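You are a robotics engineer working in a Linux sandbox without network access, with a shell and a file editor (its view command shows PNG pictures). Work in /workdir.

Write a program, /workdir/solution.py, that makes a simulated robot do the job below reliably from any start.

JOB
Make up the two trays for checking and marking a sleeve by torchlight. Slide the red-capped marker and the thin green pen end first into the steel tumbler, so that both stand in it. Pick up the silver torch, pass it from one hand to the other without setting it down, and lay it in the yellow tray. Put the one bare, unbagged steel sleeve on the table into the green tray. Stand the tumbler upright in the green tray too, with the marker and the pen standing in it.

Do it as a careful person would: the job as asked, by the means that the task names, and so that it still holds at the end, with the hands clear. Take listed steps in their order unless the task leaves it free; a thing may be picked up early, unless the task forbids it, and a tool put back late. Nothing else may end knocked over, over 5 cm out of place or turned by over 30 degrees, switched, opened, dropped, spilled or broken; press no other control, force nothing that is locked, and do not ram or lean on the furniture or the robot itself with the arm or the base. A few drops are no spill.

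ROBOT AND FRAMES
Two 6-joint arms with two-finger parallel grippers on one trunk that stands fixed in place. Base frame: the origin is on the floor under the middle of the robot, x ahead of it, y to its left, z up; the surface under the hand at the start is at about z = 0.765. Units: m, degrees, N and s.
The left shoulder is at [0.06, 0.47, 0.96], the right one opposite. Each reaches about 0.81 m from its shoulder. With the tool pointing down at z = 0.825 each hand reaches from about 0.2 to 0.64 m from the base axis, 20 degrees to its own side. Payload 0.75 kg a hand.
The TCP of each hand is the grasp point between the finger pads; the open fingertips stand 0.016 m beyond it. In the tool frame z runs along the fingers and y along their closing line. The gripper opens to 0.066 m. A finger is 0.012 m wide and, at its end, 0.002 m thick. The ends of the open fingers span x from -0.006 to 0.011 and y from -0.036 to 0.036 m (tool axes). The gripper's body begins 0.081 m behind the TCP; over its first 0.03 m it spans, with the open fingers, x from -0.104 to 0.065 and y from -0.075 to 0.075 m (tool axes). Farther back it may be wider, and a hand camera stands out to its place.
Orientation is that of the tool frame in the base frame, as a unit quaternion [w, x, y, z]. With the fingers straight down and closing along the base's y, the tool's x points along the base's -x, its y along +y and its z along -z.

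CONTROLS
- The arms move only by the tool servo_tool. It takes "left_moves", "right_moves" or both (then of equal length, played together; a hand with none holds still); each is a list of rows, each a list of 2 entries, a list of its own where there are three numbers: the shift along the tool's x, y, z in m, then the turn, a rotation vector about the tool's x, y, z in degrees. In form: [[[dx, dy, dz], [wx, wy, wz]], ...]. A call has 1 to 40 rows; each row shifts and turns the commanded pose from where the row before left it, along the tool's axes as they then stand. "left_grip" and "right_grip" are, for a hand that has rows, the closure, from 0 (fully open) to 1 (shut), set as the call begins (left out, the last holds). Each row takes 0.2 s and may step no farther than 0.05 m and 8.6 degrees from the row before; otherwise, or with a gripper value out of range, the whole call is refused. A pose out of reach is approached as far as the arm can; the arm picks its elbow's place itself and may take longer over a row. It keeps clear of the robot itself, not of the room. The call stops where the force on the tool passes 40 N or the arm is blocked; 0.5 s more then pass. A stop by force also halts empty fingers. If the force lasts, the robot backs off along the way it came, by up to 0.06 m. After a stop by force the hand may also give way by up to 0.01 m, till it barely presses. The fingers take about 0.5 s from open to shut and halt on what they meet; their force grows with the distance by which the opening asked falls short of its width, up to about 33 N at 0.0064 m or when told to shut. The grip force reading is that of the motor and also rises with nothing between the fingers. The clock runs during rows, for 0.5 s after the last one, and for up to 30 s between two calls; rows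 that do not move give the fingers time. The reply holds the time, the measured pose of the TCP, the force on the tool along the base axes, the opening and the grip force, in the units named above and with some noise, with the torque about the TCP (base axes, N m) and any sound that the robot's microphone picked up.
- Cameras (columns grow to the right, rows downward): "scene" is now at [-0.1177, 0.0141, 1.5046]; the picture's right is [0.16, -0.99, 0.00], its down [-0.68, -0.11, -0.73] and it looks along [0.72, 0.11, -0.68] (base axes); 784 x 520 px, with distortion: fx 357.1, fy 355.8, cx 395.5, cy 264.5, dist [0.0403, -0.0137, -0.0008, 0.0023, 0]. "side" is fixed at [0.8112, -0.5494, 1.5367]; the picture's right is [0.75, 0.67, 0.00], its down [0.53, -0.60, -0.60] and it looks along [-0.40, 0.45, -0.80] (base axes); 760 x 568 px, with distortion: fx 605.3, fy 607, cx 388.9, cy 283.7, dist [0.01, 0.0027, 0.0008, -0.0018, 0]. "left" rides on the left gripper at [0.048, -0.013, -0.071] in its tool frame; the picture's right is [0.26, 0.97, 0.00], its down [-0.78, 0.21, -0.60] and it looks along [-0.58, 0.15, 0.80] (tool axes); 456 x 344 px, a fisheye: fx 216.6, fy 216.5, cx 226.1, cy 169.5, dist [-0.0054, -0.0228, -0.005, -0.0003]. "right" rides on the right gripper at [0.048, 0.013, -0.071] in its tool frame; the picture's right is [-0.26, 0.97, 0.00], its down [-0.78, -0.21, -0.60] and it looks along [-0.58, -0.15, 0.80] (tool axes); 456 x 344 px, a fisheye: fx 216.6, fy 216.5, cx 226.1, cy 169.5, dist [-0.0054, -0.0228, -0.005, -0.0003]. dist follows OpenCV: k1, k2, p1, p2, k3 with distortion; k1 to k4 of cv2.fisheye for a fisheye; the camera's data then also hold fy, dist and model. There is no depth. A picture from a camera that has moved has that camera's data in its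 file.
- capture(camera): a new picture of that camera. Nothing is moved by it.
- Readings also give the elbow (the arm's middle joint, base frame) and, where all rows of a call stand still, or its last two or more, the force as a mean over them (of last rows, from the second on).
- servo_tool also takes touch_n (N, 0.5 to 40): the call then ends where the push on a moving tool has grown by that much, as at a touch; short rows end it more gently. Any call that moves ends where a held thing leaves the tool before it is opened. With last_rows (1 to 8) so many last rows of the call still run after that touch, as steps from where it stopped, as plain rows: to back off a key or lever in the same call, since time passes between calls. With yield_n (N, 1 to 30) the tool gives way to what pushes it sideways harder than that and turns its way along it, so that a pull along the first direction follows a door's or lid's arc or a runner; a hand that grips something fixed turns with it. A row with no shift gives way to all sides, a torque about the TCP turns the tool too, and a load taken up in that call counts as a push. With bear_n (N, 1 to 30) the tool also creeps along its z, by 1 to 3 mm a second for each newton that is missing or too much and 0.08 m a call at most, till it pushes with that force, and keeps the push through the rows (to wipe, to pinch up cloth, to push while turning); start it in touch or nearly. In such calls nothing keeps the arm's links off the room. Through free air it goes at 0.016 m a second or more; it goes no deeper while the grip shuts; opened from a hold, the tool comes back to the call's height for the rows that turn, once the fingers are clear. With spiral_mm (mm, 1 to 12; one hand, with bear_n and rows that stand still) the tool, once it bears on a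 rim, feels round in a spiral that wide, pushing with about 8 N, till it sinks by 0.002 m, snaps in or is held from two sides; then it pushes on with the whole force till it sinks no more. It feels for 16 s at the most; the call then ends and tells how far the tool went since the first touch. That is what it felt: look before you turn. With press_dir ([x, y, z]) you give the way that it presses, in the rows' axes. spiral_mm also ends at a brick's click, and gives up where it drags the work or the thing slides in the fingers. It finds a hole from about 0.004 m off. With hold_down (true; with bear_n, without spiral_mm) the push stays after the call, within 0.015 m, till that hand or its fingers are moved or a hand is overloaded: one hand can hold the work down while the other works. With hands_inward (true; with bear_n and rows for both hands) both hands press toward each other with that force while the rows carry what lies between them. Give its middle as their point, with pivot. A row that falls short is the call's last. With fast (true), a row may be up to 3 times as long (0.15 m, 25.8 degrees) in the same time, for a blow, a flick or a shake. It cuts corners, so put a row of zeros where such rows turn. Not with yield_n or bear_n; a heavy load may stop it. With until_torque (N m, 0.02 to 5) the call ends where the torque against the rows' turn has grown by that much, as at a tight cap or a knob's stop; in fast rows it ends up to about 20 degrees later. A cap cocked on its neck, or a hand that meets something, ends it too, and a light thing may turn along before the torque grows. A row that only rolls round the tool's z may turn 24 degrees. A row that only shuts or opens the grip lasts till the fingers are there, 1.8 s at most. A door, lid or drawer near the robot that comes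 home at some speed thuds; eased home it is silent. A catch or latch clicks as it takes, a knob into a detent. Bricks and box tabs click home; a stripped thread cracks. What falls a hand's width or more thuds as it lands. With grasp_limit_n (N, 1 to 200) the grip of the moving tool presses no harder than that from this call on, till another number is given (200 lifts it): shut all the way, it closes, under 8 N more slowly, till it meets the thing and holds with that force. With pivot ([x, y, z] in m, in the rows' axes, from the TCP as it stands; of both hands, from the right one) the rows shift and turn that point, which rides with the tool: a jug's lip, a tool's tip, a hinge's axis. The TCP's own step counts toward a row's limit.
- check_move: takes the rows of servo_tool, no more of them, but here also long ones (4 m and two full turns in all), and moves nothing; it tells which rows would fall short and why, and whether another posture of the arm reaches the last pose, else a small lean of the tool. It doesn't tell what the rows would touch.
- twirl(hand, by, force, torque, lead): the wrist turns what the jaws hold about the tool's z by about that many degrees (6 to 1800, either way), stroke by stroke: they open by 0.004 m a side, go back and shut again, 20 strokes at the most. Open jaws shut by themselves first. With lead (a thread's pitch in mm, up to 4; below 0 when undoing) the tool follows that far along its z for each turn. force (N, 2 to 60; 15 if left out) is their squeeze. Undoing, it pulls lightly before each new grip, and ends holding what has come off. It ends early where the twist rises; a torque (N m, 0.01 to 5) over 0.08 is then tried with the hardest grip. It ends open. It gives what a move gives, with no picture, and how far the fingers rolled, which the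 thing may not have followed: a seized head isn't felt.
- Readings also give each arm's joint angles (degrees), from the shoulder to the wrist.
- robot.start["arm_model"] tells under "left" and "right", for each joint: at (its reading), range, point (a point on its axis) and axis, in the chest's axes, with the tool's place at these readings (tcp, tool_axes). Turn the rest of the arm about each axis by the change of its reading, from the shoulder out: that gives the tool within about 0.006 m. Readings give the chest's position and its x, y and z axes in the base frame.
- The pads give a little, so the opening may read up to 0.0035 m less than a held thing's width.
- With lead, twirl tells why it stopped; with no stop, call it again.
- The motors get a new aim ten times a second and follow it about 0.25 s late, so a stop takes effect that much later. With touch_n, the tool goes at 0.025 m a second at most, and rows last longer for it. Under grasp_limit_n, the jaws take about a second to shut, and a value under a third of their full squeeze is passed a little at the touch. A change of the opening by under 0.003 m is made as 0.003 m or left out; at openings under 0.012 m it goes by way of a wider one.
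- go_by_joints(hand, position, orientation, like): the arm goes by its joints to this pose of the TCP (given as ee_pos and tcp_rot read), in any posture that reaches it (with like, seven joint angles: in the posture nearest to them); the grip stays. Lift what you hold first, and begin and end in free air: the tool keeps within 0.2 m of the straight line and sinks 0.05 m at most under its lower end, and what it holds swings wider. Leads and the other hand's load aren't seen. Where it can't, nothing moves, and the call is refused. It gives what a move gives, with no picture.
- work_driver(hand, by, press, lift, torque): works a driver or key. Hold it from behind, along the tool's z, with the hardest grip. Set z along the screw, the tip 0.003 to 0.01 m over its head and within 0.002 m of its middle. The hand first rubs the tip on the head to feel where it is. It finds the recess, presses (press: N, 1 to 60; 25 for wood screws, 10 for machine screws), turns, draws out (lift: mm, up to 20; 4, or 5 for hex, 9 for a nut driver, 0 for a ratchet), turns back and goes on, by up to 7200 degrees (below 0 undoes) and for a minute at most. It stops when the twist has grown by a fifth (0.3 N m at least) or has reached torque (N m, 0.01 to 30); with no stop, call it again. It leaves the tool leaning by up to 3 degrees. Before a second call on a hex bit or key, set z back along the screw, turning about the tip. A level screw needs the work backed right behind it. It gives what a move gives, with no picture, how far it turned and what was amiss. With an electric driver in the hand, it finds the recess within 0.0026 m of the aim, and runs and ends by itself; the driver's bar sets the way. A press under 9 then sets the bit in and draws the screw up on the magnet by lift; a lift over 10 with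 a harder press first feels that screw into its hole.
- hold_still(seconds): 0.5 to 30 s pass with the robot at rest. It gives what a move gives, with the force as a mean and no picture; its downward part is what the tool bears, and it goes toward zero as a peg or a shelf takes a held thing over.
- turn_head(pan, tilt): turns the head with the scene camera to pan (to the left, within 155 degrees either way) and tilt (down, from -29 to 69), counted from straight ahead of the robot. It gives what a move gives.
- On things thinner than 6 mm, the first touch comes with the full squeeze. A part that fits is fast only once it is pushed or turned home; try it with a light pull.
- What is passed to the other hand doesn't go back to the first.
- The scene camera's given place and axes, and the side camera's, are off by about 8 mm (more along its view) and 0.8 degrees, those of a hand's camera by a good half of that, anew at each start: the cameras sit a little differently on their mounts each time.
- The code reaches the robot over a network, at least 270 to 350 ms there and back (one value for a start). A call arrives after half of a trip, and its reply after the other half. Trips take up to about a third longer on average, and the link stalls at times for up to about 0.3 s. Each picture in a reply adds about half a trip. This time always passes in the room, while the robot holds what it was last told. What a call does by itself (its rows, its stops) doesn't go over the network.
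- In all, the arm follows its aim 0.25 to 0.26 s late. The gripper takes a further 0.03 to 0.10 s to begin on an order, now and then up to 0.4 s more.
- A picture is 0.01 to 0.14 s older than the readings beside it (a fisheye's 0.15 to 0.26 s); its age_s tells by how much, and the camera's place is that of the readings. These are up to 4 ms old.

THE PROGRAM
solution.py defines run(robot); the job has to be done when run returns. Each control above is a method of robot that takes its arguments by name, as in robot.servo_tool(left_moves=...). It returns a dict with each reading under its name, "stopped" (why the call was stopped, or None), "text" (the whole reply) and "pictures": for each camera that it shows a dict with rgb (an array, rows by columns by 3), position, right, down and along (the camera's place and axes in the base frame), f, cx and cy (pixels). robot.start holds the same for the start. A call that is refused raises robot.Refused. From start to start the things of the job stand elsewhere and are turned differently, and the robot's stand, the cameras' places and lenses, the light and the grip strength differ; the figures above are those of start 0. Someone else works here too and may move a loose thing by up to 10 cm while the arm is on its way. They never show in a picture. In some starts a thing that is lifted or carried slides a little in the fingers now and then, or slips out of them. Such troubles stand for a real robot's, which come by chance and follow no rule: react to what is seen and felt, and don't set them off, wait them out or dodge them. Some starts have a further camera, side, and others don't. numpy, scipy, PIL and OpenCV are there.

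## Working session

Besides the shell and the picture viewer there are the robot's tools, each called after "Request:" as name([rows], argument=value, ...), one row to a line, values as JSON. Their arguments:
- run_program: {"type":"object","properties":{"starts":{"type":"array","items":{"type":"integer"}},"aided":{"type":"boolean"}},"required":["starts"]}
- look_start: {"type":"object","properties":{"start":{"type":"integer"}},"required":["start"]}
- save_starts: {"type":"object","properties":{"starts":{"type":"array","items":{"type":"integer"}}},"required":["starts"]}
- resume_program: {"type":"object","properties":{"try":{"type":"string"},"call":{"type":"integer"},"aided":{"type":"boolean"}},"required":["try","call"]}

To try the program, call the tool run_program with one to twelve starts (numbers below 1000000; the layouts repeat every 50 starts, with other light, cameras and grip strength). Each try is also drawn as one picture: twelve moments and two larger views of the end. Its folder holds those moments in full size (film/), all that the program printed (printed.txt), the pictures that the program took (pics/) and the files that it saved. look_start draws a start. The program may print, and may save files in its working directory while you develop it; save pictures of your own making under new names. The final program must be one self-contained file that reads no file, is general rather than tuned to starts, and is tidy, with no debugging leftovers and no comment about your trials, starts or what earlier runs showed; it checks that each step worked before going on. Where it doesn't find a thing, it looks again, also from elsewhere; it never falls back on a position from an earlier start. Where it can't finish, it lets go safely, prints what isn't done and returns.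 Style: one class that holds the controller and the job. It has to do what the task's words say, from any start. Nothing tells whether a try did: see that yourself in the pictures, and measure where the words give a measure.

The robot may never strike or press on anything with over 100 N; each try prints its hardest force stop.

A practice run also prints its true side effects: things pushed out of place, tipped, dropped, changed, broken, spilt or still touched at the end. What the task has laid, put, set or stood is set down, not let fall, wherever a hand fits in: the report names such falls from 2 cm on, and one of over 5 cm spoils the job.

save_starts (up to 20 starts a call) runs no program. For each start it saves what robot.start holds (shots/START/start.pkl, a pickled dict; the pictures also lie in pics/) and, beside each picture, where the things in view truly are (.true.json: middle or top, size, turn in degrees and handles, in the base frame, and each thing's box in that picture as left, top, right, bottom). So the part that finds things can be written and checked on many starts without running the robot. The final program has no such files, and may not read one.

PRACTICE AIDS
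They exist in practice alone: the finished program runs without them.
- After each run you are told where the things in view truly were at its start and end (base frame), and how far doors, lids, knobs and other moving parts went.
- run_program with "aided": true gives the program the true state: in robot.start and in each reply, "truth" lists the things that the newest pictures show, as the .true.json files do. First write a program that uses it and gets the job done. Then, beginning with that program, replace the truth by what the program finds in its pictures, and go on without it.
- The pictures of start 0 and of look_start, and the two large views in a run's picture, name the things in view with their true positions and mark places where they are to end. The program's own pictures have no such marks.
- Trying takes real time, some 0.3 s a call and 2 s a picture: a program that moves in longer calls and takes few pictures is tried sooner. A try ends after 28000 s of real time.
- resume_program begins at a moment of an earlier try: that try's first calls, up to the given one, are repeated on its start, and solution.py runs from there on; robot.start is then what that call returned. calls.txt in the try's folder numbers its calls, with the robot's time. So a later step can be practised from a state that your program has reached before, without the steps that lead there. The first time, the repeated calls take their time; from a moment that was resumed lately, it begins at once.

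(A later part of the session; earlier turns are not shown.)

```bash
cd /workdir; sed -n 800,1100p src/e_job.py; cat lg.sh; cat ht.py
```

```text
    def lift(self, hand, height):
        """Raise the hand; a load makes the soft arm fall short at first."""
        goal = shifted(self.tool(hand), height * UP)
        for _ in range(3):
            if (goal - self.tool(hand))[2, 3] > 0.012:
                self.slide(hand, goal)

    def pick(self, plan):
        """Grasp a thing and lift it. If it does not sit in the fingers as planned, it is grasped afresh once."""
        hand, name = plan.hand, plan.name
        self.grasp(hand, name, plan.goal)
        hold = self.held[name]
        well_held = name in self.look(hand) and alike(hold.pose, hold.seat, 0.02, 20 * DEG)
        if not well_held and name not in self.regrasped:
            self.regrasped.add(name)
            self.note_dropped(hand)
            raise Setback(f"the {name} does not sit in the {hand} hand as planned")
        self.regrasped.discard(name)
        self.lift(hand, 0.05)
        self.check_hold(name)

    def pass_torch(self):
        giver = self.held["torch"].hand
        self.travel(giver, self.plan_pass(giver))
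        self.check_hold("torch")
        self.grasp(other(giver), "torch", GOALS["torch"])
        self.torch_taker = other(giver)
        self.set_grip(giver, WIDEST)
        self.slide(giver, backed(self.tool(giver), 0.07))
        self.park(giver)
        self.check_hold("torch")

    def way_down(self, name, goal):
        """Poses of the tool from above the goal to where it lets go of its load. The torch only just fits
        its tray: one end goes in first and up to the wall, then the other is lowered."""
        hold = self.held[name]
        plan = self.plan_put(hold.hand, name, goal, inverse(hold.pose)[None], np.array([hold.gap]), np.zeros(1))
        if plan is None:
            raise Setback(f"the {hold.hand} hand finds no way to set the {name} down")
        if goal != "yellow tray":
            return shifted(plan.end, np.array([plan.rise, plan.rise - 0.012 * unit(plan.rise), 0 * UP]))
        torch, ways = plan.end @ hold.pose, []
        for along in np.outer((-1, 1), unit(torch[:3, 2] * (1, 1, 0))):
            low_end = pose(torch[:3, 3] + 0.08 * along, np.eye(3))
            tilted = low_end @ pose(0 * UP, turn(14 * DEG * np.cross(UP, along))) @ inverse(low_end) @ plan.end
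            shifts = np.outer((-0.012, -0.012, 0.013, 0.008), along) + np.outer((0.055, 0.013, 0.011, 0), UP)
            ways.append(shifted(np.stack([tilted, tilted, tilted, plan.end]), shifts))
        return min(ways, key=lambda way: self.reach_cost(hold.hand, way)
                   + pinch_cost(self.hand_room(hold.hand, way, hold.gap, [name]).min(), 0.012))

    def way_aside(self, name):
        """Poses of the tool, fingers down, that set its load on the nearest free place, however it sits in them.
        They follow an arc about the lowest point of a rod, so that one that hangs is drawn out flat."""
        hold = self.held[name]
        skin = carry(hold.pose, self.skin(name))
        aside, _, depth = skin[skin[:, 2].argmax()]
        depths = TIP_Z + max(depth - TIP_Z, 0) * (np.cos(np.linspace(0, np.pi / 2, 5)) if name in RODS else np.ones(1))
        asides = np.sign(aside) * np.sqrt(aside ** 2 + depths[0] ** 2 - depths ** 2)
        arc = pose(-vec(np.r_[aside, asides], 0, np.r_[depths[0] + 0.05, depths]), np.eye(3))
        x, y, yaw = grid(np.arange(0.36, 0.62, 0.03), np.arange(-15, 16) * 0.03, np.arange(8) * 45 * DEG)
        ways = pose(vec(x, y, TABLE), about_z(yaw) @ DOWN)[:, None] @ arc

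        def crowding(some):
            return (pinch_cost(self.hand_room(hold.hand, ways[some], hold.gap, [name]).min(1), 0.012)
                    + pinch_cost(self.room(hold.hand, carry(ways[some], skin), [name]).min(1), 0.05))

        near_edge = pinch_cost(ways[:, -1, 0, 3] - WORK_X[0] - 0.06, 0.06)
        best, _ = cheapest(self.reach_cost(hold.hand, ways) + self.detour(hold.hand, ways[:, 0]) + near_edge, crowding)
        if best is None:
            raise Setback(f"the {hold.hand} hand finds no free place for the {name}")
        return ways[best]

    def hover(self, name, goal):
        """Bring the held thing over a tray or the tumbler, looking on the way and once more from there.
        Gives the way down."""
        hold, way = self.held[name], self.way_down(name, goal)
        for looks_left in (2, 1, 0):
            expected = self.pose_of(goal)
            seen = self.inspect(hold.hand, goal, way[0], name)
            if not {name, goal} <= seen or self.is_tipped(goal):
                raise Setback(f"the {hold.hand} hand does not see the {name} and the {goal} as it expects")
            way, found, seat = self.way_down(name, goal), self.pose_of(goal), hold.pose
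            if np.linalg.norm((found - expected)[:3, 3]) < 0.03 or not looks_left:
                self.travel(hold.hand, way[0])
                if self.last_look(name, goal) and alike(seat, hold.pose, 0.012, 10 * DEG):
                    break
        return self.pose_of(goal) @ inverse(found) @ way @ seat @ inverse(hold.pose)

    def put(self, name, goal):
        """Set the held thing down at the goal; let go only when it is down and inside."""
        hold = self.held[name]
        if goal in SHAPES:
            way = self.hover(name, goal)
        else:
            way = self.way_aside(name) if goal == ANYWHERE else self.way_down(name, goal)
            self.travel(hold.hand, way[0])
        for station in way[1:-1]:
            self.slide(hold.hand, station, 0.012)
        short = self.press(hold.hand, way[-1], -UP, 0.003 * (name not in PENS), 0.012)
        if goal != ANYWHERE:
            if short > (0.03 if goal == "tumbler" and hold.tries > 1 else 0.015):
                raise Setback(f"the {name} met something on its way down")
            if not self.feels_load(hold.hand) or goal in SHAPES and not self.is_in(name, goal):
                raise Setback(f"the {name} has not come down where it should")
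        self.release(name, goal)

    def release(self, name, goal):
        at, hold = self.pose_of(name), self.held.pop(name)
        self.stir()
        if goal == "tumbler":
            self.standing[name] = inverse(self.pose_of(goal)) @ at
            self.evidence[name] *= 0
        else:
            self.note_resting(name, at, 0.005)
        if goal == MIDDLE:
            self.relayed.add(name)
        self.set_grip(hold.hand, hold.gap)
        self.slide(hold.hand, backed(self.tool(hold.hand), 0.07))

    def carry_on(self, name):
        """Bring a held thing to where it is to go; if that fails twice, or it hangs, set it back on the table."""
        hold = self.held[name]
        hold.tries += 1
        goal = hold.goal if hold.tries <= 2 else MIDDLE if hold.tries == 3 and hold.seen else ANYWHERE
        if hold.tries > 1:
            self.locate(*{goal} & {*SHAPES})
            if name in RODS and not hold.seen and self.has_swung(name):
                goal = ANYWHERE
        if goal == OTHER_HAND:
            self.pass_torch()
        elif goal in SHAPES and goal not in self.resting:
            raise Setback(f"the {goal} is not found")
        else:
            self.put(name, goal)

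    def advance(self, name):
        """Take the next step that brings a thing nearer to its goal, or see that it is there.
        Gives how many steps that counts for: a search in vain is not worth repeating often."""
        if self.tipped and GOALS[name] == "tumbler":
            name = "tumbler"
        if self.held:
            self.carry_on(*self.held)
        elif self.locate(name, GOALS[name]):
            return STEPS_A_THING // 2
        elif self.is_done(name):
            self.checked.add(name)
        elif self.tipped and GOALS[name] == "tumbler":
            return 1
        elif plan := self.plan_step(name):
            self.pick(plan)
        else:
            print(f"Setback: neither hand can take the {name}.")
            if name not in self.overlook(name):
                self.note_missed(name)
            return STEPS_A_THING // 4
        return 1

    def recover(self, hand):
        """After a setback: lift what the hand still holds, or else ease the fingers and draw back."""
        name = self.load(hand)
        if self.feels_load(hand):
            lowest = carry(self.pose_of(name), SHAPES[name].skin)[:, 2].min()
            self.lift(hand, TABLE + (0.15 if name in RODS else 0.05) - lowest)
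            return
        self.note_dropped(hand)
        if not self.is_parked(hand):
            self.set_grip(hand, self.opening(hand) + 0.02 * (self.reading[f"{hand}_grasp_force"] > 5))
            self.slide(hand, backed(self.tool(hand), 0.05))

    def attempt(self, step, *arguments):
        """Gives what the step gives, or None after a setback. From that, an empty hand draws back first."""
        try:
            return step(*arguments)
        except Setback as setback:
            print(f"Setback: {setback}.")
        for hand in sorted(HANDS, key=lambda hand: bool(self.load(hand))):
            with contextlib.suppress(Setback):
                self.recover(hand)
        return None

    def check_all(self):
        lost = self.locate(*SHAPES)
        self.checked = {name for name in GOALS if name not in lost and self.is_done(name)}

    def undone(self):
        return [name for name in GOALS if name not in self.checked or not self.is_done(name)]

    def work(self, steps):
        """Always work at the first thing that is not seen done and has steps left; end with empty hands."""
        while names := [name for name in self.undone() if steps[name] > 0]:
            steps[names[0]] -= self.attempt(self.advance, names[0]) or 2
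        for _ in range(STEPS_A_THING):
            if self.held:
                self.attempt(self.carry_on, *self.held)

    def run(self):
        for hand in HANDS:
            self.calibrate(hand)
        for hand in HANDS:
            self.attempt(self.draw_in, hand)
        self.attempt(self.check_all)
        steps = dict.fromkeys(GOALS, STEPS_A_THING)
        self.work(steps)
        self.attempt(self.check_all)
        self.work(steps)
        undone = self.undone()
        for hand in HANDS:
            self.attempt(self.park, hand)
        for name in undone:
            print(f"Not done: the {name} is not seen in the {GOALS[name]}.")
        if not undone:
            print("Done: both trays are made up.")


def run(robot):
    Job(robot).run()
#!/bin/bash
# lg.sh run from to : compact log
awk -v a=${2:-0} -v b=${3:-9999} '{n=substr($1,2)+0} n>=a && n<=b' runs/$1*/log.txt | sed -e 's/np.float64//g; s/; the commanded pose.*//; s/<run_path>.//; s/, /,/g; s/  */ /g' | cut -c1-${4:-200}
from rp import *
import sys
def cases(pat,name):
    for d in runs(pat):
        for r in recs(d):
            b=pickle.loads(r['before']); h=b['held'].get(name)
            if h and h.hand==r['camera'] and name in r['truth'] and not b['tipped']: yield r
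if __name__=='__main__':
  n=0
  for r in cases(sys.argv[1],'tumbler'):
    j=job_at(r); v=j.take_view(r['camera']); j.uncover(v,'tumbler'); h=j.held['tumbler']; T=r['truth']['tumbler']; least=max(.9*j.share(v,'tumbler'),.25)
    out=[];E=[]
    for play in WALL_PLAY:
        f=j.fit_held(v,'tumbler',h.seat,play,least); at=j.tool(h.hand)@f.seat; c=carry(at,np.array([[0,0,.0485]]))[0]
        rot=turn_of(f.seat[:3,:3]@h.seat[:3,:3].T)/DEG; ax=h.seat[:3,2]; rot-=ax*(rot@ax)
        e=np.linalg.norm(c-T['centre'])*1000; E.append((f.score,e))
        out.append(f"{f.score:.2f}/{f.strain:.1f} e{e:.0f} t{np.degrees(np.arccos(at[2,2]))-T['tilt']:+.0f} r{rot.round().astype(int).tolist()}".replace(', ',','))
    n+=1
    if max(e for s,e in E)>10 or E[0][0]<.4: print(r['run'][1:].replace('_start','_'),r['n'],*out,sep='  ')
  print(n)
```

```bash
cd /workdir; ./lg.sh 028_start150 120 142 230; echo; ./lg.sh 028_start139 108 135 200
```

```text
[120] travel left [0.28,0.47,1.06] err [-1.5,0.9,6.4] [-0.2,-1.6,-0.0] q [0.0,-29.0,117.0,-1.0,89.0,-0.0] F [10.4,-1.0,3.6] w 0.0342 0.0
[121] grip left 0.066 -> 0.0659 0.1 F [10.1,-1.4,5.7]
[122] LOOK scene ('sleeve','green tray') d [-22.8,5.5,15.5] e [0.5,0.4,0.4]
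[122] green tray ok [(0.86,1.0,0.6)] 
[122] yellow tray ok [(0.76,0.78,1.0)] est-true [2.6,-6.2,0.5] tilt 0
[122] marker ok [] 6.84 est-true [5.7,4.0,-5.2] tilt 97
[122] tumbler ok [(0.6,1.0,0.7)] est-true [1.6,-0.6,-0.5] tilt 0
[122] torch ok [(0.48,1.0,0.4)] est-true [7.9,-4.3,0.7] tilt 108
[122] sleeve ok [(0.74,1.0,1.6)] est-true [4.6,0.7,0.5] tilt 0
[122] pen MISS [] 0.0 est-true [-3.6,3.2,1.5] tilt 116
[122] ===== tumbler 810 55 315.9
[123] LOOK scene ('tumbler','green tray') d [-22.8,6.3,15.2] e [0.4,0.4,0.3]
[123] green tray ok [(0.85,0.97,0.3)] 
[123] yellow tray ok [(0.78,0.78,0.9)] est-true [2.6,-6.0,0.5] tilt 0
[123] marker ok [] 6.85 est-true [5.6,4.2,-5.2] tilt 97
[123] tumbler ok [(0.59,1.0,0.7)] est-true [1.4,-0.5,-0.5] tilt 0
[123] torch ok [(0.49,1.0,0.3)] est-true [8.1,-4.4,0.7] tilt 108
[123] sleeve ok [(0.73,1.0,1.4)] est-true [4.6,0.6,0.5] tilt 0
[123] pen MISS [] 0.0 est-true [-3.7,3.3,1.5] tilt 116
[123] plan_pick left tumbler green tray None
[123] plan_pick right tumbler green tray None
[123] plan_pick left tumbler middle of the table None
[123] plan_pick right tumbler middle of the table (9.82,'gap',0.026,'z',[0.4,0.54,-0.74],'x',[-0.31,-0.68,-0.67])
[123] plan_pick right tumbler middle of the table (9.82,'gap',0.026,'z',[0.4,0.54,-0.74],'x',[-0.31,-0.68,-0.67])
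[124] travel right [0.568,-0.152,0.965] err [1.9,-0.2,-12.5] [-0.4,1.3,0.2] q [25.0,29.0,79.0,33.0,38.0,-56.0] F [-15.4,-8.5,0.1] w 0.0659 0.0
[125] LOOK right ('tumbler',) d [-1.6,1.6,-4.5] e [-2.3,-1.1,1.4]
[125] green tray ok [(0.82,0.61,1.2)] est-true [3.9,1.7,0.5] tilt 0
[125] marker ok [] 8.3 est-true [2.2,-5.4,-1.0] tilt 97
[125] tumbler ok [(0.53,1.0,1.1)] est-true [2.2,-2.7,-0.5] tilt 0
[125] sleeve ok [(0.51,1.0,1.1)] est-true [4.3,0.8,0.5] tilt 0
[125] pen ok [] 3.85 est-true [-2.3,-11.9,2.7] tilt 116
[125] plan_pick right tumbler middle of the table (8.39,'gap',0.026,'z',[0.52,0.42,-0.74],'x',[-0.47,-0.58,-0.67])
[126] travel right [0.561,-0.094,0.942] err [-0.6,1.6,1.2] [0.4,0.1,0.1] q [36.0,31.0,77.0,8.0,29.0,-15.0] F [-14.9,-11.7,-0.1] w 0.0659 0.1
[127] LOOK right ('tumbler',) d [-0.6,1.4,-2.5] e [-2.4,-1.8,1.3]
[127] green tray ok [(0.84,0.98,1.0)] est-true [3.8,1.9,0.5] tilt 0
[127] marker ok [] 8.24 est-true [-5.1,-2.8,-1.3] tilt 97
[127] tumbler ok [(0.59,1.0,1.1)] est-true [0.8,-2.1,-0.5] tilt 0
[127] sleeve ok [(0.63,1.0,1.2)] est-true [4.3,0.8,0.5] tilt 0
[127] pen ok [] 2.83 est-true [-7.5,2.9,3.0] tilt 116
[127] plan_pick right tumbler middle of the table (9.6,'gap',0.026,'z',[0.52,0.42,-0.74],'x',[-0.47,-0.58,-0.67])
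[128] grip right 0.026 -> 0.0259 0.2 F [-5.9,-4.3,2.5]
[129] travel right [0.597,-0.095,0.905] err [-2.8,0.9,2.1] [0.1,-0.1,0.3] q [33.0,39.0,70.0,11.0,29.0,-20.0] F [-17.5,-8.3,3.2] w 0.0259 0.0
[130] slide right [0.615,-0.08,0.88] err [6.7,2.8,25.5] [1.2,-2.3,0.1] q [33.0,45.0,60.0,10.0,30.0,-19.0] F [-16.4,-10.1,11.8] w 0.0259 0.4
[131] slide right [0.634,-0.066,0.854] err [-9.5,-4.8,-30.8] [-1.6,2.9,-0.1] q [34.0,56.0,53.0,10.0,32.0,-18.0] F [-22.4,-13.9,3.1] w 0.0259 0.1
[132] pressed right [0.634,-0.066,0.854] err [-17.2,-10.0,-56.3] [-3.0,5.1,-0.6] q [34.0,57.0,54.0,9.0,32.0,-17.0] F [3.2,1.7,4.8] w 0.0259 0.1
[133] grip right 0 -> 0.0 25.5 F [3.7,2.3,3.4]
[133] RECOVER the right hand closed to 0.000 m on the tumbler
[134] grip right 0.02 -> 0.0198 0.0 F [-7.1,-3.4,2.9]
[135] slide right [0.593,-0.095,0.836] err [-1.9,-1.9,-9.1] [-0.4,0.9,0.4] q [33.0,48.0,67.0,11.0,30.0,-19.0] F [20.7,14.9,-7.2] w 0.0198 0.0
[136] travel right [0.28,-0.47,1.06] err [-4.5,-0.9,5.7] [0.6,-1.9,-0.4] q [-1.0,-29.0,116.0,3.0,91.0,-1.0] F [11.0,0.6,5.1] w 0.0198 0.1
[137] grip right 0.066 -> 0.0659 0.2 F [10.0,-0.5,4.5]
[138] LOOK scene ('tumbler','green tray') d [-23.1,6.5,15.5] e [0.4,0.4,0.4]
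[138] green tray ok [(0.85,0.97,0.4)] 
[138] yellow tray ok [(0.75,0.78,1.0)] est-true [2.8,-6.0,0.5] tilt 0
[138] marker MISS [] est-true [-44.0,-22.8,-0.3] tilt 90
[138] tumbler MISS [(0.2,1.0,4.1),(0.48,1.0,1.0),(0.46,0.93,0.8),(0.31,1.0,1.1)] est-true [-37.1,-14.1,-0.5] tilt 0
[138] torch ok [(0.48,1.0,0.4)] est-true [8.3,-4.6,0.7] tilt 108
[138] sleeve ok [(0.71,1.0,1.4)] est-true [4.3,0.8,0.5] tilt 0
[138] pen MISS [] est-true [-50.5,-22.1,2.0] tilt 118
[139] travel right [0.488,-0.183,0.92] err [-1.3,1.4,-8.2] [-0.1,1.0,0.2] q [33.0,36.0,65.0,4.0,80.0,1.0] F [-16.5,-11.4,-1.6] w 0.0659 0.0
[140] LOOK right ('tumbler','tumbler') d [2.5,-3.5,0.6] e [-2.8,-1.4,0.9]
[140] yellow tray ok [(0.89,0.73,0.8)] est-true [3.1,-6.5,0.5] tilt 0
[140] marker MISS [] est-true [-44.0,-22.9,-0.3] tilt 90
[140] tumbler MISS [(0.17,1.0,2.0),(0.19,0.88,0.7),(0.17,1.0,0.2),(0.13,0.47,0.8)] est-true [-37.1,-14.2,-0.5] tilt 0
[140] torch ok [(0.51,0.94,2.1)] est-true [7.7,-4.1,0.7] tilt 108
[140] pen MISS [] est-true [-50.5,-22.3,2.0] tilt 118
[141] travel right [0.448,-0.263,0.96] err [1.3,1.1,-0.2] [0.1,-0.1,0.2] q [27.0,17.0,86.0,3.0,76.0,-5.0] F [16.5,10.1,1.2] w 0.0659 0.2
[142] LOOK right ('tumbler','tumbler') d [2.3,-4.9,1.2] e [-2.9,-1.2,0.9]
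[142] yellow tray ok [(0.82,0.73,5.1),(0.74,0.78,3.7),(0.74,0.77,1.1),(0.74,0.77,0.2)] est-true [11.9,-4.3,0.5] tilt 0
[142] marker MISS [] est-true [-44.0,-22.8,-0.3] tilt 90
[142] tumbler MISS [(0.42,1.0,5.2),(0.23,0.99,0.7),(0.15,1.0,1.6),(0.11,1.0,0.7)] est-true [-37.1,-14.1,-0.5] tilt 0
[142] torch ok [(0.62,0.67,0.8)] est-true [7.8,-3.9,0.7] tilt 108
[142] pen MISS [] est-true [-50.5,-22.2,2.0] tilt 118

[108] travel right [0.43,-0.446,0.844] err [77.5,9.2,107.6] [-2.3,-5.4,-1.5] q [6.0,36.0,61.0,-5.0,105.0,14.0] F [-23.0,-3.4,-4.7] w 0.0659 0.0
[108] RECOVER the right hand was stopped in row 3 (right hand): the force on the tool passed its limit at 43 N (the readings are from after the stop)
[109] grip right 0.066 -> 0.0659 0.1 F [-23.1,-2.8,-4.0]
[110] slide right [0.524,-0.428,0.998] err [1.5,0.2,-6.7] [0.2,1.0,0.1] q [7.0,42.0,43.0,-5.0,118.0,12.0] F [-30.1,-3.9,-8.6] w 0.0659 0.1
[111] travel right [0.28,-0.47,1.06] err [-1.9,0.8,7.2] [0.0,-1.0,0.0] q [-1.0,-27.0,114.0,3.0,93.0,0.0] F [10.6,1.3,8.0] w 0.0659 0.0
[112] LOOK scene ('torch','yellow tray') d [-8.2,-8.6,-2.8] e [0.1,-1.1,-0.2]
[112] green tray ok [(0.84,1.0,0.7)] est-true [0.8,4.6,0.5] tilt 0
[112] yellow tray ok [(0.79,1.0,0.3)] 
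[112] marker ok [] 4.64 est-true [2.7,10.2,-1.5] tilt 99
[112] tumbler ok [(0.63,1.0,0.5)] est-true [-1.2,2.7,-0.5] tilt 0
[112] torch ok [(0.31,1.0,1.6)] est-true [1.7,-7.9,1.7] tilt 108
[112] sleeve ok [(0.62,1.0,0.4)] est-true [-1.6,0.8,0.5] tilt 0
[112] pen ok [] 5.42 est-true [3.1,2.5,-1.9] tilt 107
[112] plan_pick right torch yellow tray (5.33,'gap',0.04,'z',[-0.41,-0.14,-0.9],'x',[-0.91,0.11,0.4])
[112] plan_pick right torch yellow tray (5.33,'gap',0.04,'z',[-0.41,-0.14,-0.9],'x',[-0.91,0.11,0.4])
[113] travel right [0.504,-0.441,0.92] err [1.5,-1.3,20.5] [-1.4,-2.6,-1.3] q [5.0,37.0,61.0,-4.0,107.0,12.0] F [-23.4,-0.4,22.9] w 0.0649 0.0
[114] LOOK right ('torch',) d [2.4,-1.2,1.7] e [-2.9,-1.9,1.7]
[114] marker MISS [] est-true [2.7,10.6,-1.5] tilt 99
[114] torch ok [(0.32,0.93,0.8)] est-true [2.4,-6.4,1.7] tilt 108
[114] pen MISS [] est-true [3.1,2.9,-1.9] tilt 107
[114] plan_pick right torch yellow tray (5.1,'gap',0.04,'z',[-0.41,-0.14,-0.9],'x',[-0.91,0.1,0.4])
[115] travel right [0.43,-0.451,0.844] err [72.8,6.3,99.5] [-1.9,-4.1,-2.0] q [5.0,35.0,63.0,-4.0,105.0,13.0] F [-22.3,-2.8,-4.2] w 0.0659 0.0
[115] RECOVER the right hand was stopped in row 3 (right hand): the force on the tool passed its limit at 45 N (the readings are from after the stop)
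[116] grip right 0.066 -> 0.0659 0.0 F [-14.7,-2.3,-1.2]
[117] slide right [0.52,-0.436,0.99] err [1.1,-0.2,-6.9] [-0.1,1.0,-0.1] q [6.0,41.0,46.0,-4.0,117.0,12.0] F [-28.5,-3.3,-8.2] w 0.0659 0.1
[118] travel right [0.28,-0.47,1.06] err [-1.6,-0.5,7.2] [0.4,-0.9,0.3] q [-2.0,-26.0,114.0,3.0,93.0,-1.0] F [10.1,0.9,9.1] w 0.0659 0.0
[119] LOOK scene ('torch','yellow tray') d [-8.2,-8.5,-3.0] e [0.1,-1.1,-0.2]
[119] green tray ok [(0.86,1.0,0.7)] est-true [0.7,5.1,0.5] tilt 0
[119] yellow tray ok [(0.79,1.0,0.4)] 
[119] marker ok [] 4.62 est-true [2.6,10.6,-1.5] tilt 99
[119] tumbler ok [(0.64,1.0,0.5)] est-true [-1.3,3.2,-0.5] tilt 0
[119] torch ok [(0.29,1.0,0.6)] est-true [3.0,-8.1,1.7] tilt 108
[119] sleeve ok [(0.59,1.0,0.4)] est-true [-1.6,1.3,0.5] tilt 0
[119] pen ok [] 5.62 est-true [1.0,-0.7,-4.5] tilt 107
[119] plan_pick right torch yellow tray (5.34,'gap',0.04,'z',[-0.41,0.01,-0.91],'x',[-0.91,0.03,0.41])
[119] plan_pick right torch yellow tray (5.34,'gap',0.04,'z',[-0.41,0.01,-0.91],'x',[-0.91,0.03,0.41])
[120] travel right [0.504,-0.464,0.922] err [5.0,0.3,13.6] [-0.8,-2.6,-0.3] q [-0.0,37.0,61.0,3.0,105.0,3.0] F [-10.4,0.9,4.6] w 0.0659 0.0
[121] LOOK right ('torch',) d [0.4,-1.3,-2.7] e [-3.1,-1.5,1.4]
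[121] marker MISS [] est-true [2.9,11.1,-1.5] tilt 99
[121] torch ok [(0.3,0.92,1.8)] est-true [7.0,-7.7,1.7] tilt 108
[121] pen MISS [] est-true [1.2,-0.2,-4.5] tilt 107
[121] plan_pick right torch yellow tray (5.14,'gap',0.04,'z',[-0.41,0.01,-0.91],'x',[-0.91,0.02,0.41])
[122] travel right [0.474,-0.462,0.884] err [-8.3,-0.3,-23.4] [0.4,3.4,0.3] q [-1.0,37.0,77.0,4.0,94.0,1.0] F [21.4,-1.1,-3.0] w 0.0659 0.0
[123] LOOK right ('torch',) d [0.8,-2.7,-2.6] e [-2.8,-1.3,2.1]
[123] marker MISS [] est-true [2.8,11.1,-1.5] tilt 99
[123] torch ok [(0.29,0.98,2.0)] est-true [1.4,-5.6,1.7] tilt 108
[123] pen MISS [] est-true [1.2,-0.2,-4.5] tilt 107
[123] plan_pick right torch yellow tray (5.02,'gap',0.04,'z',[-0.41,0.01,-0.91],'x',[-0.91,0.01,0.41])
[124] slide right [0.456,-0.459,0.817] err [-0.5,-1.9,2.1] [0.1,-0.0,-0.4] q [-0.0,37.0,86.0,4.0,82.0,2.0] F [4.7,-0.4,5.8] w 0.0398 0.1
[125] slide right [0.442,-0.459,0.785] err [0.8,0.7,0.7] [0.0,-0.3,0.1] q [0.0,38.0,91.0,4.0,76.0,2.0] F [5.4,-1.0,4.6] w 0.0398 0.0
[126] pressed right [0.442,-0.459,0.785] err [0.5,0.9,-0.2] [0.0,-0.1,0.1] q [0.0,39.0,91.0,4.0,76.0,2.0] F [3.3,-0.3,4.9] w 0.0398 0.0
[127] grip right 0 -> 0.0316 19.9 F [6.0,-1.3,7.3]
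[128] LOOK right () d [0.8,-2.9,-1.9] e [-2.4,-1.3,2.7]
[128] marker MISS [] est-true [2.8,11.1,-1.5] tilt 99
[128] torch ok [(0.36,0.63,0.4),(0.36,0.54,1.4)] est-true [2.4,-4.8,1.7] tilt 108 held [15.1,-0.1,7.7] axis [-0.892,-0.005,-0.451]
[128] pen MISS [] est-true [1.2,-0.2,-4.5] tilt 107
[129] slide right [0.442,-0.458,0.835] err [-0.9,1.5,-2.5] [-0.1,0.3,0.2] q [1.0,33.0,90.0,4.0,82.0,2.0] F [-1.2,0.2,-11.3] w 0.031 20.2
[130] LOOK right () d [0.8,-3.1,-2.1] e [-2.6,-1.4,2.5]
[130] marker MISS [] est-true [2.8,11.1,-1.5] tilt 99
[130] torch MISS [(0.28,0.65,1.9),(0.32,0.79,1.3)] est-true [-4.4,-5.3,12.3] tilt 106 held [15.1,-0.1,7.7] axis [-0.892,-0.005,-0.451]
[130] pen MISS [] est-true [1.2,-0.2,-4.5] tilt 107
[131] travel right [0.635,-0.126,0.859] err [-0.9,-1.7,-1.2] [-0.3,0.4,0.0] q [19.0,53.0,69.0,93.0,42.0,27.0] F [-20.2,-8.7,4.4] w 0.0307 19.9
[132] LOOK right ('yellow tray','torch') d [-7.2,6.9,-6.4] e [-2.8,-0.7,1.1]
[132] yellow tray ok [(0.82,0.64,1.1)] est-true [3.1,-0.2,0.5] tilt 0
[132] marker MISS [] est-true [2.7,10.9,-1.5] tilt 99
[132] torch ok [(0.34,0.56,3.1),(0.41,0.78,1.7)] est-true [-15.6,-1.9,18.0] tilt 72 held [21.3,-1.0,2.9] axis [-0.844,-0.001,-0.536]
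[132] pen MISS [] est-true [1.0,-0.4,-4.5] tilt 107
[133] travel right [0.578,-0.008,0.851] err [-0.2,0.2,-0.3] [-0.0,0.0,0.2] q [35.0,55.0,55.0,45.0,35.0,91.0] F [-20.8,-14.4,2.7] w 0.0305 20.5
[134] GONE? yellow tray True 0.61 [(0.17,2.3),(0.44,2.2)] seat moved [0.0,0.0,0.0] [0.0,0.0,0.0]
[134] RECOVER the torch is not seen in the fingers
[135] slide right [0.577,-0.008,0.941] err [-1.8,-0.5,-11.4] [-0.6,1.0,0.1] q [35.0,49.0,50.0,36.0,44.0,103.0] F [-1.6,0.1,-11.0] w 0.0305 19.8
```

```bash
cd /workdir; cat src/b_shapes.py | sed -n 1,204p
```

```text
# ------------------------------------------------------------------ shapes
# Round things have their axis along their own z. Lying ones have their origin
# in the middle, standing ones under their foot. Tints name colour channels.

STEEL, GREEN, YELLOW, RED, DARK, BRIGHT, BUSY = range(7)
TRAYS, PENS, RODS = ("green tray", "yellow tray"), ("marker", "pen"), ("marker", "pen", "torch")
TRAY_RIM, TRAY_FOOT, TRAY_HEIGHT, TRAY_FLOOR = (0.095, 0.060), (0.091, 0.056), 0.035, 0.004
TUMBLER_HEIGHT, TUMBLER_FLOOR = 0.097, 0.004
TUMBLER_WALLS = [(0, 0.025, 0.027), (0.080, 0.0315, 0.033), (TUMBLER_HEIGHT, 0.034, 0.037)]
SOLID = -1.0


def edges(points, along, face_a, face_b, outward, crease, tint):
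    """Edge marks between two faces. A crease shows when either face does, any
    other edge only where it is the outline. The tint lies on the inner side."""
    parts = np.broadcast_arrays(points, along, face_a, face_b, outward)
    return np.hstack([*parts, np.tile([crease, tint], (len(points), 1))])


def circle(count):
    angle = (np.arange(count) + 0.5) * 2 * np.pi / count
    return vec(np.cos(angle), np.sin(angle), 0)


def ring(z, radius, count, kind, facing=1, tint=STEEL, slope=0.0):
    """A circle: an 'end' or 'rim' of the body, a 'band' on it, or a 'bore' in it."""
    radial = circle(count)
    points, along, wall, face = radius * radial + z * UP, np.cross(UP, radial), radial - slope * UP, facing * UP
    if kind == "band":
        return edges(points, along, wall, wall, face, 1, tint)
    if kind == "bore":
        return edges(points, along, -wall, -wall, radial, 1, tint)
    return edges(points, along, wall, face, radial + face, kind == "rim", tint)


def line(start, end, count, face, outward, tint):
    points = np.linspace(start, end, count + 2)[1:-1]
    return edges(points, unit(np.subtract(end, start)), face, face, outward, 1, tint)


def flank(start, end, count, tint=STEEL):
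    """Outline marks on both sides of a round body, between two (z, radius)."""
    slope = (end[1] - start[1]) / (end[0] - start[0])
    return [(z, radius, slope, side, tint)
            for z, radius in np.linspace(start, end, count + 2)[1:-1] for side in (-1, 1)]


def spots(points, tint, weight):
    """Points that show a tint (weight above zero) or do not (below), sharing the weight."""
    return [(*point, tint, weight / len(points)) for point in points]


def axial(start, end, count, x=0.0, ys=(0.0,)):
    """Points in rows along a thing's axis."""
    return vec(*grid([x], ys, np.linspace(start, end, count)))


def shape(fixed, flanks=(), tinted=(), telling=(), walls=((0, 0, 0), (0, 0, 0)), lie=None, period=360,
          cue=None, sure=(0.6, 0.6)):
    """telling: spots that only serve to tell the thing from others. walls: rows of z, inner and outer
    radius. lie: height of the origin and pitch of the axis, for a thing that lies. period: the turn
    after which it looks the same. cue: a tint that shows within so far of its origin.
    sure: the agreements from which on it counts as seen, at its known place and in a search."""
    walls = np.array(walls, float)
    heights = np.linspace(walls[0, 0], walls[-1, 0], 2 + int(np.ptp(walls[:, 0]) / 0.012))
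    around = circle(8 if walls[0, 1] == SOLID else 16)
    skin = np.vstack([np.interp(z, walls[:, 0], walls[:, 2]) * around + z * UP for z in heights])
    rest = np.eye(4) if lie is None else pose(lie[0] * UP, about_y(np.pi / 2 - lie[1]))
    marked = dict(fixed=np.vstack(fixed), flanks=np.reshape(flanks, (-1, 5)), rest=rest, period=period, cue=cue)
    sought = Record(**marked, spots=np.reshape([*tinted, *telling], (-1, 5)), sure=sure[1])
    return Record(**marked, spots=np.reshape(tinted, (-1, 5)), sure=sure[0], sought=sought, walls=walls, skin=skin)


def tray_shape(tint):
    fixed, tinted = [], []
    for axis, sign in itertools.product((0, 1), (-1, 1)):
        out, run = sign * np.eye(3)[axis], np.eye(3)[1 - axis]
        wall = out - UP * (TRAY_RIM[axis] - TRAY_FOOT[axis]) / TRAY_HEIGHT
        for half, z, face in ((TRAY_RIM, TRAY_HEIGHT, UP), (TRAY_FOOT, 0.0, -UP)):
            steps = np.linspace(-1, 1, (12, 20)[axis])[:, None] * (half[1 - axis] - 0.014)
            fixed.append(edges(half[axis] * out + steps * run + z * UP, run, wall, face, out + face, 0, tint))
        for gap, weight in ((-0.012, 0.08), (0.012, -0.08)):
            middle, reach = (TRAY_RIM[axis] + gap) * out + TRAY_HEIGHT * UP, (TRAY_RIM[1 - axis] - 0.015) * run
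            tinted += spots(np.linspace(middle - reach, middle + reach, 5 + 2 * axis), tint, weight)
    walls = [(z, half[1] - 0.003, half[1]) for z, half in ((0, TRAY_FOOT), (TRAY_HEIGHT, TRAY_RIM))]
    form = shape(fixed, tinted=tinted, walls=walls, period=180, cue=(tint, 0.03), sure=(0.45, 0.5))
    form.skin = form.fixed[:, :3]
    return form


def switch_edges():
    corners = vec(-0.0162, [-0.005, 0.005, 0.005, -0.005], [-0.003, -0.003, 0.014, 0.014])
    return [line(a, b, 3, (-1, 0, 0), (a + b) / 2 - corners.mean(0), DARK)
            for a, b in zip(corners, np.roll(corners, 1, 0))]


def finger_edges(side):
    """The outline of an open finger as its hand's camera sees it, in the tool's frame."""
    corners = np.array([(-0.0208, 0.0383, -0.040), (-0.0013, 0.033, 0.0145), (0.0081, 0.033, 0.0145),
                        (0.0081, 0.0356, 0.0145), (0.0141, 0.047, -0.014)]) * (1, side, 1)
    return [line(corners[0], corners[1], 18, (1, -side, 0), (0, -side, 0), DARK),
            line(corners[1], corners[2], 4, (1, -side, -1), UP, DARK),
            line(corners[3], corners[4], 10, (1, 0, 0), (1, 0, 1), DARK)]


OPEN_FINGERS = shape(finger_edges(-1) + finger_edges(1))
SHAPES = {
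    "green tray": tray_shape(GREEN),
    "yellow tray": tray_shape(YELLOW),
    "marker": shape(
        [ring(-0.0675, 0.007, 12, "end", -1, RED), ring(-0.0595, 0.008, 12, "band", 1, RED),
         ring(0.0205, 0.009, 12, "band", -1, RED), ring(0.0672, 0.006, 12, "end", 1, RED)],
        flank((-0.058, 0.0085), (0.019, 0.0085), 9) + flank((0.02, 0.009), (0.066, 0.009), 7, RED),
        spots(axial(0.027, 0.061, 8), RED, 0.35) + spots(axial(-0.0645, -0.0625, 2), RED, 0.1)
        + spots(axial(-0.045, 0.008, 4), RED, -0.2),
        walls=[(-0.0675, SOLID, 0.0085), (0.0675, SOLID, 0.009)], lie=(0.009, 0.0), cue=(RED, 0.04),
        sure=(0.4, 0.42)),
    "tumbler": shape(
        [ring(TUMBLER_HEIGHT, 0.037, 44, "rim"), ring(0.002, 0.026, 20, "end", -1, slope=0.11)],
        flank((0.004, 0.027), (0.080, 0.033), 9),
        spots(0.026 * circle(10) + TUMBLER_HEIGHT * UP, STEEL, -0.15),
        spots(0.02 * circle(6) + 0.04 * UP, BUSY, -0.3),
        walls=TUMBLER_WALLS, period=0, cue=(BUSY, 0.045), sure=(0.35, 0.4)),
    "torch": shape(
        [ring(-0.083, 0.013, 14, "end", -1), ring(-0.063, 0.0145, 10, "band"), ring(0.054, 0.0215, 10, "band"),
         ring(0.063, 0.022, 14, "band"), ring(0.082, 0.022, 18, "rim")] + switch_edges(),
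        flank((-0.083, 0.0148), (0.024, 0.0142), 14) + flank((0.024, 0.0142), (0.044, 0.0215), 3)
        + flank((0.044, 0.0215), (0.082, 0.022), 5),
        spots(axial(0.002, 0.009, 3, -0.0162), DARK, 0.08),
        spots(axial(-0.07, 0.07, 5), STEEL, -0.3)
        + spots(axial(-0.07, -0.015, 5, -0.009), BRIGHT, 0.06) + spots(axial(0.03, 0.072, 4, -0.013), BRIGHT, 0.06)
        + spots(axial(-0.1, 0.1, 5, ys=(-0.036, 0.036)), BUSY, -0.1)
        + spots(axial(-0.102, 0.107, 2, ys=(-0.016, 0, 0.016)), BUSY, -0.15),
        walls=[(-0.0835, SOLID, 0.0148), (0.024, SOLID, 0.0142), (0.044, SOLID, 0.0215), (0.0835, SOLID, 0.022)],
        lie=(0.0187, 3 * DEG), cue=(BUSY, 0.012), sure=(0.25, 0.2)),
    "sleeve": shape(
        [ring(0.035, 0.033, 36, "rim"), ring(0.0, 0.033, 28, "end", -1), ring(0.020, 0.021, 24, "bore", slope=0.6)],
        flank((0.0, 0.033), (0.035, 0.033), 3),
        telling=spots(0.027 * circle(6) + 0.03 * UP, STEEL, -0.3) + spots(0.008 * circle(6) + 0.022 * UP, BUSY, -0.3)
        + spots(0.008 * circle(6) + 0.022 * UP, BRIGHT, -0.3) + spots(0.052 * circle(12) + 0.017 * UP, BUSY, -0.2),
        walls=[(0, 0.021, 0.033), (0.020, 0.021, 0.033), (0.035, 0.028, 0.033)], period=0, cue=(BUSY, 0.03),
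        sure=(0.35, 0.25)),
    "pen": shape(
        [ring(-0.061, 0.0035, 8, "end", -1, GREEN), ring(0.020, 0.005, 10, "band", 1, GREEN),
         ring(0.053, 0.0045, 10, "band", 1, DARK), ring(-0.0125, 0.005, 8, "band", 1, GREEN),
         ring(-0.0105, 0.005, 8, "band", -1, GREEN)],
        flank((-0.06, 0.005), (0.02, 0.005), 11, GREEN) + flank((0.02, 0.005), (0.053, 0.005), 5, DARK),
        spots(axial(-0.057, 0.016, 10), GREEN, 0.25) + spots(axial(0.026, 0.048, 4), DARK, 0.1)
        + spots(axial(-0.05, 0.05, 3, ys=(-0.014, 0.014)), GREEN, -0.3) + spots(axial(0.028, 0.07, 4), GREEN, -0.15),
        walls=[(-0.071, SOLID, 0.003), (-0.06, SOLID, 0.0055), (0.053, SOLID, 0.005), (0.071, SOLID, 0.001)],
        lie=(0.005, 0.0), cue=(GREEN, 0.015), sure=(0.3, 0.33)),
}
TIPPED_TUMBLER = shape(
    [ring(TUMBLER_HEIGHT, 0.037, 32, "rim"), ring(0.001, 0.026, 24, "rim", -1, slope=0.11)],
    flank((0.004, 0.027), (0.080, 0.033), 18), telling=spots(axial(0.01, 0.06, 3), STEEL, -0.3),
    walls=TUMBLER_WALLS, lie=(0.0268, 5.9 * DEG), cue=(BUSY, 0.04), sure=(0.45, 0.57))
# Stretches of the pens, about 6 mm each: place on the axis, tint and weight (below zero if the tint has ended).
STRIPES = {
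    "marker": np.vstack([vec(np.linspace(0.024, 0.065, 8), RED, 1), vec((-0.065, -0.061), RED, 1.5),
                         vec(np.linspace(-0.055, 0.016, 12), BRIGHT, 0.6),
                         vec((-0.08, -0.05, -0.04, 0.0, 0.01, 0.08, 0.09), RED, -0.7)]),
    "pen": np.vstack([vec(np.linspace(-0.058, 0.017, 14), GREEN, 1), vec(np.linspace(0.023, 0.050, 6), DARK, 0.8),
                      vec((-0.084, -0.076, -0.069, 0.03, 0.038, 0.076), GREEN, -0.7), vec((0.076, 0.084), DARK, -0.4)]),
}
# The votes from which on a pen counts as seen in the tumbler.
STANDS = {"marker": 1.6, "pen": 3.3}


def outline(form, eye):
    """A shape's edge marks as seen from eye (m, 3), all in the shape's frame:
    points, unit steps outward across the edge, visibility and tints."""
    fixed, eye = form.fixed, eye[:, None]
    points = np.broadcast_to(fixed[:, :3], (len(eye), len(fixed), 3))
    rays = unit(points - eye)
    face_a, face_b = ((rays * fixed[:, k:k + 3]).sum(-1) < 0 for k in (6, 9))
    shown = np.where(fixed[:, 15] > 0, face_a | face_b, face_a ^ face_b)
    across = np.cross(rays, fixed[:, 3:6])
    shown &= (across ** 2).sum(-1) > 0.1
    across *= np.sign((across * fixed[:, 12:15]).sum(-1, keepdims=True))

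    z, radius, slope, side, tint = form.flanks.T
    cosine = (radius + slope * (eye[..., 2] - z)) / (np.hypot(eye[..., 0], eye[..., 1]) + 1e-9)
    angle = np.arctan2(eye[..., 1], eye[..., 0]) + side * np.arccos(np.clip(cosine, -1, 1))
    cos, sin = np.cos(angle), np.sin(angle)
    return (np.concatenate([points, vec(radius * cos, radius * sin, z)], 1),
            unit(np.concatenate([across, vec(cos, sin, -slope)], 1)),
            np.concatenate([shown, abs(cosine) < 0.8], 1), np.r_[fixed[:, 16], tint].astype(int))


def resting(form, x, y, yaw, level=TABLE):
    """Poses of a shape that rests on a surface at that level."""
    return pose(vec(x, y, level), about_z(yaw)) @ form.rest


def distance(name, at, points):
    """How far the points are from the walls of a thing at that pose; below zero inside them."""
    x, y, z = np.moveaxis((points - at[:3, 3]) @ at[:3, :3], -1, 0)
    radial = np.maximum(abs(x) - TRAY_RIM[0] + TRAY_RIM[1], abs(y)) if name in TRAYS else np.hypot(x, y)
    heights, inner, outer = SHAPES[name].walls.T
    aside = np.maximum(radial - np.interp(z, heights, outer), np.interp(z, heights, inner) - radial)
    beyond = np.maximum(heights[0] - z, z - heights[-1])
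    return np.hypot(np.maximum(aside, 0), np.maximum(beyond, 0)) + np.minimum(np.maximum(aside, beyond), 0)
```

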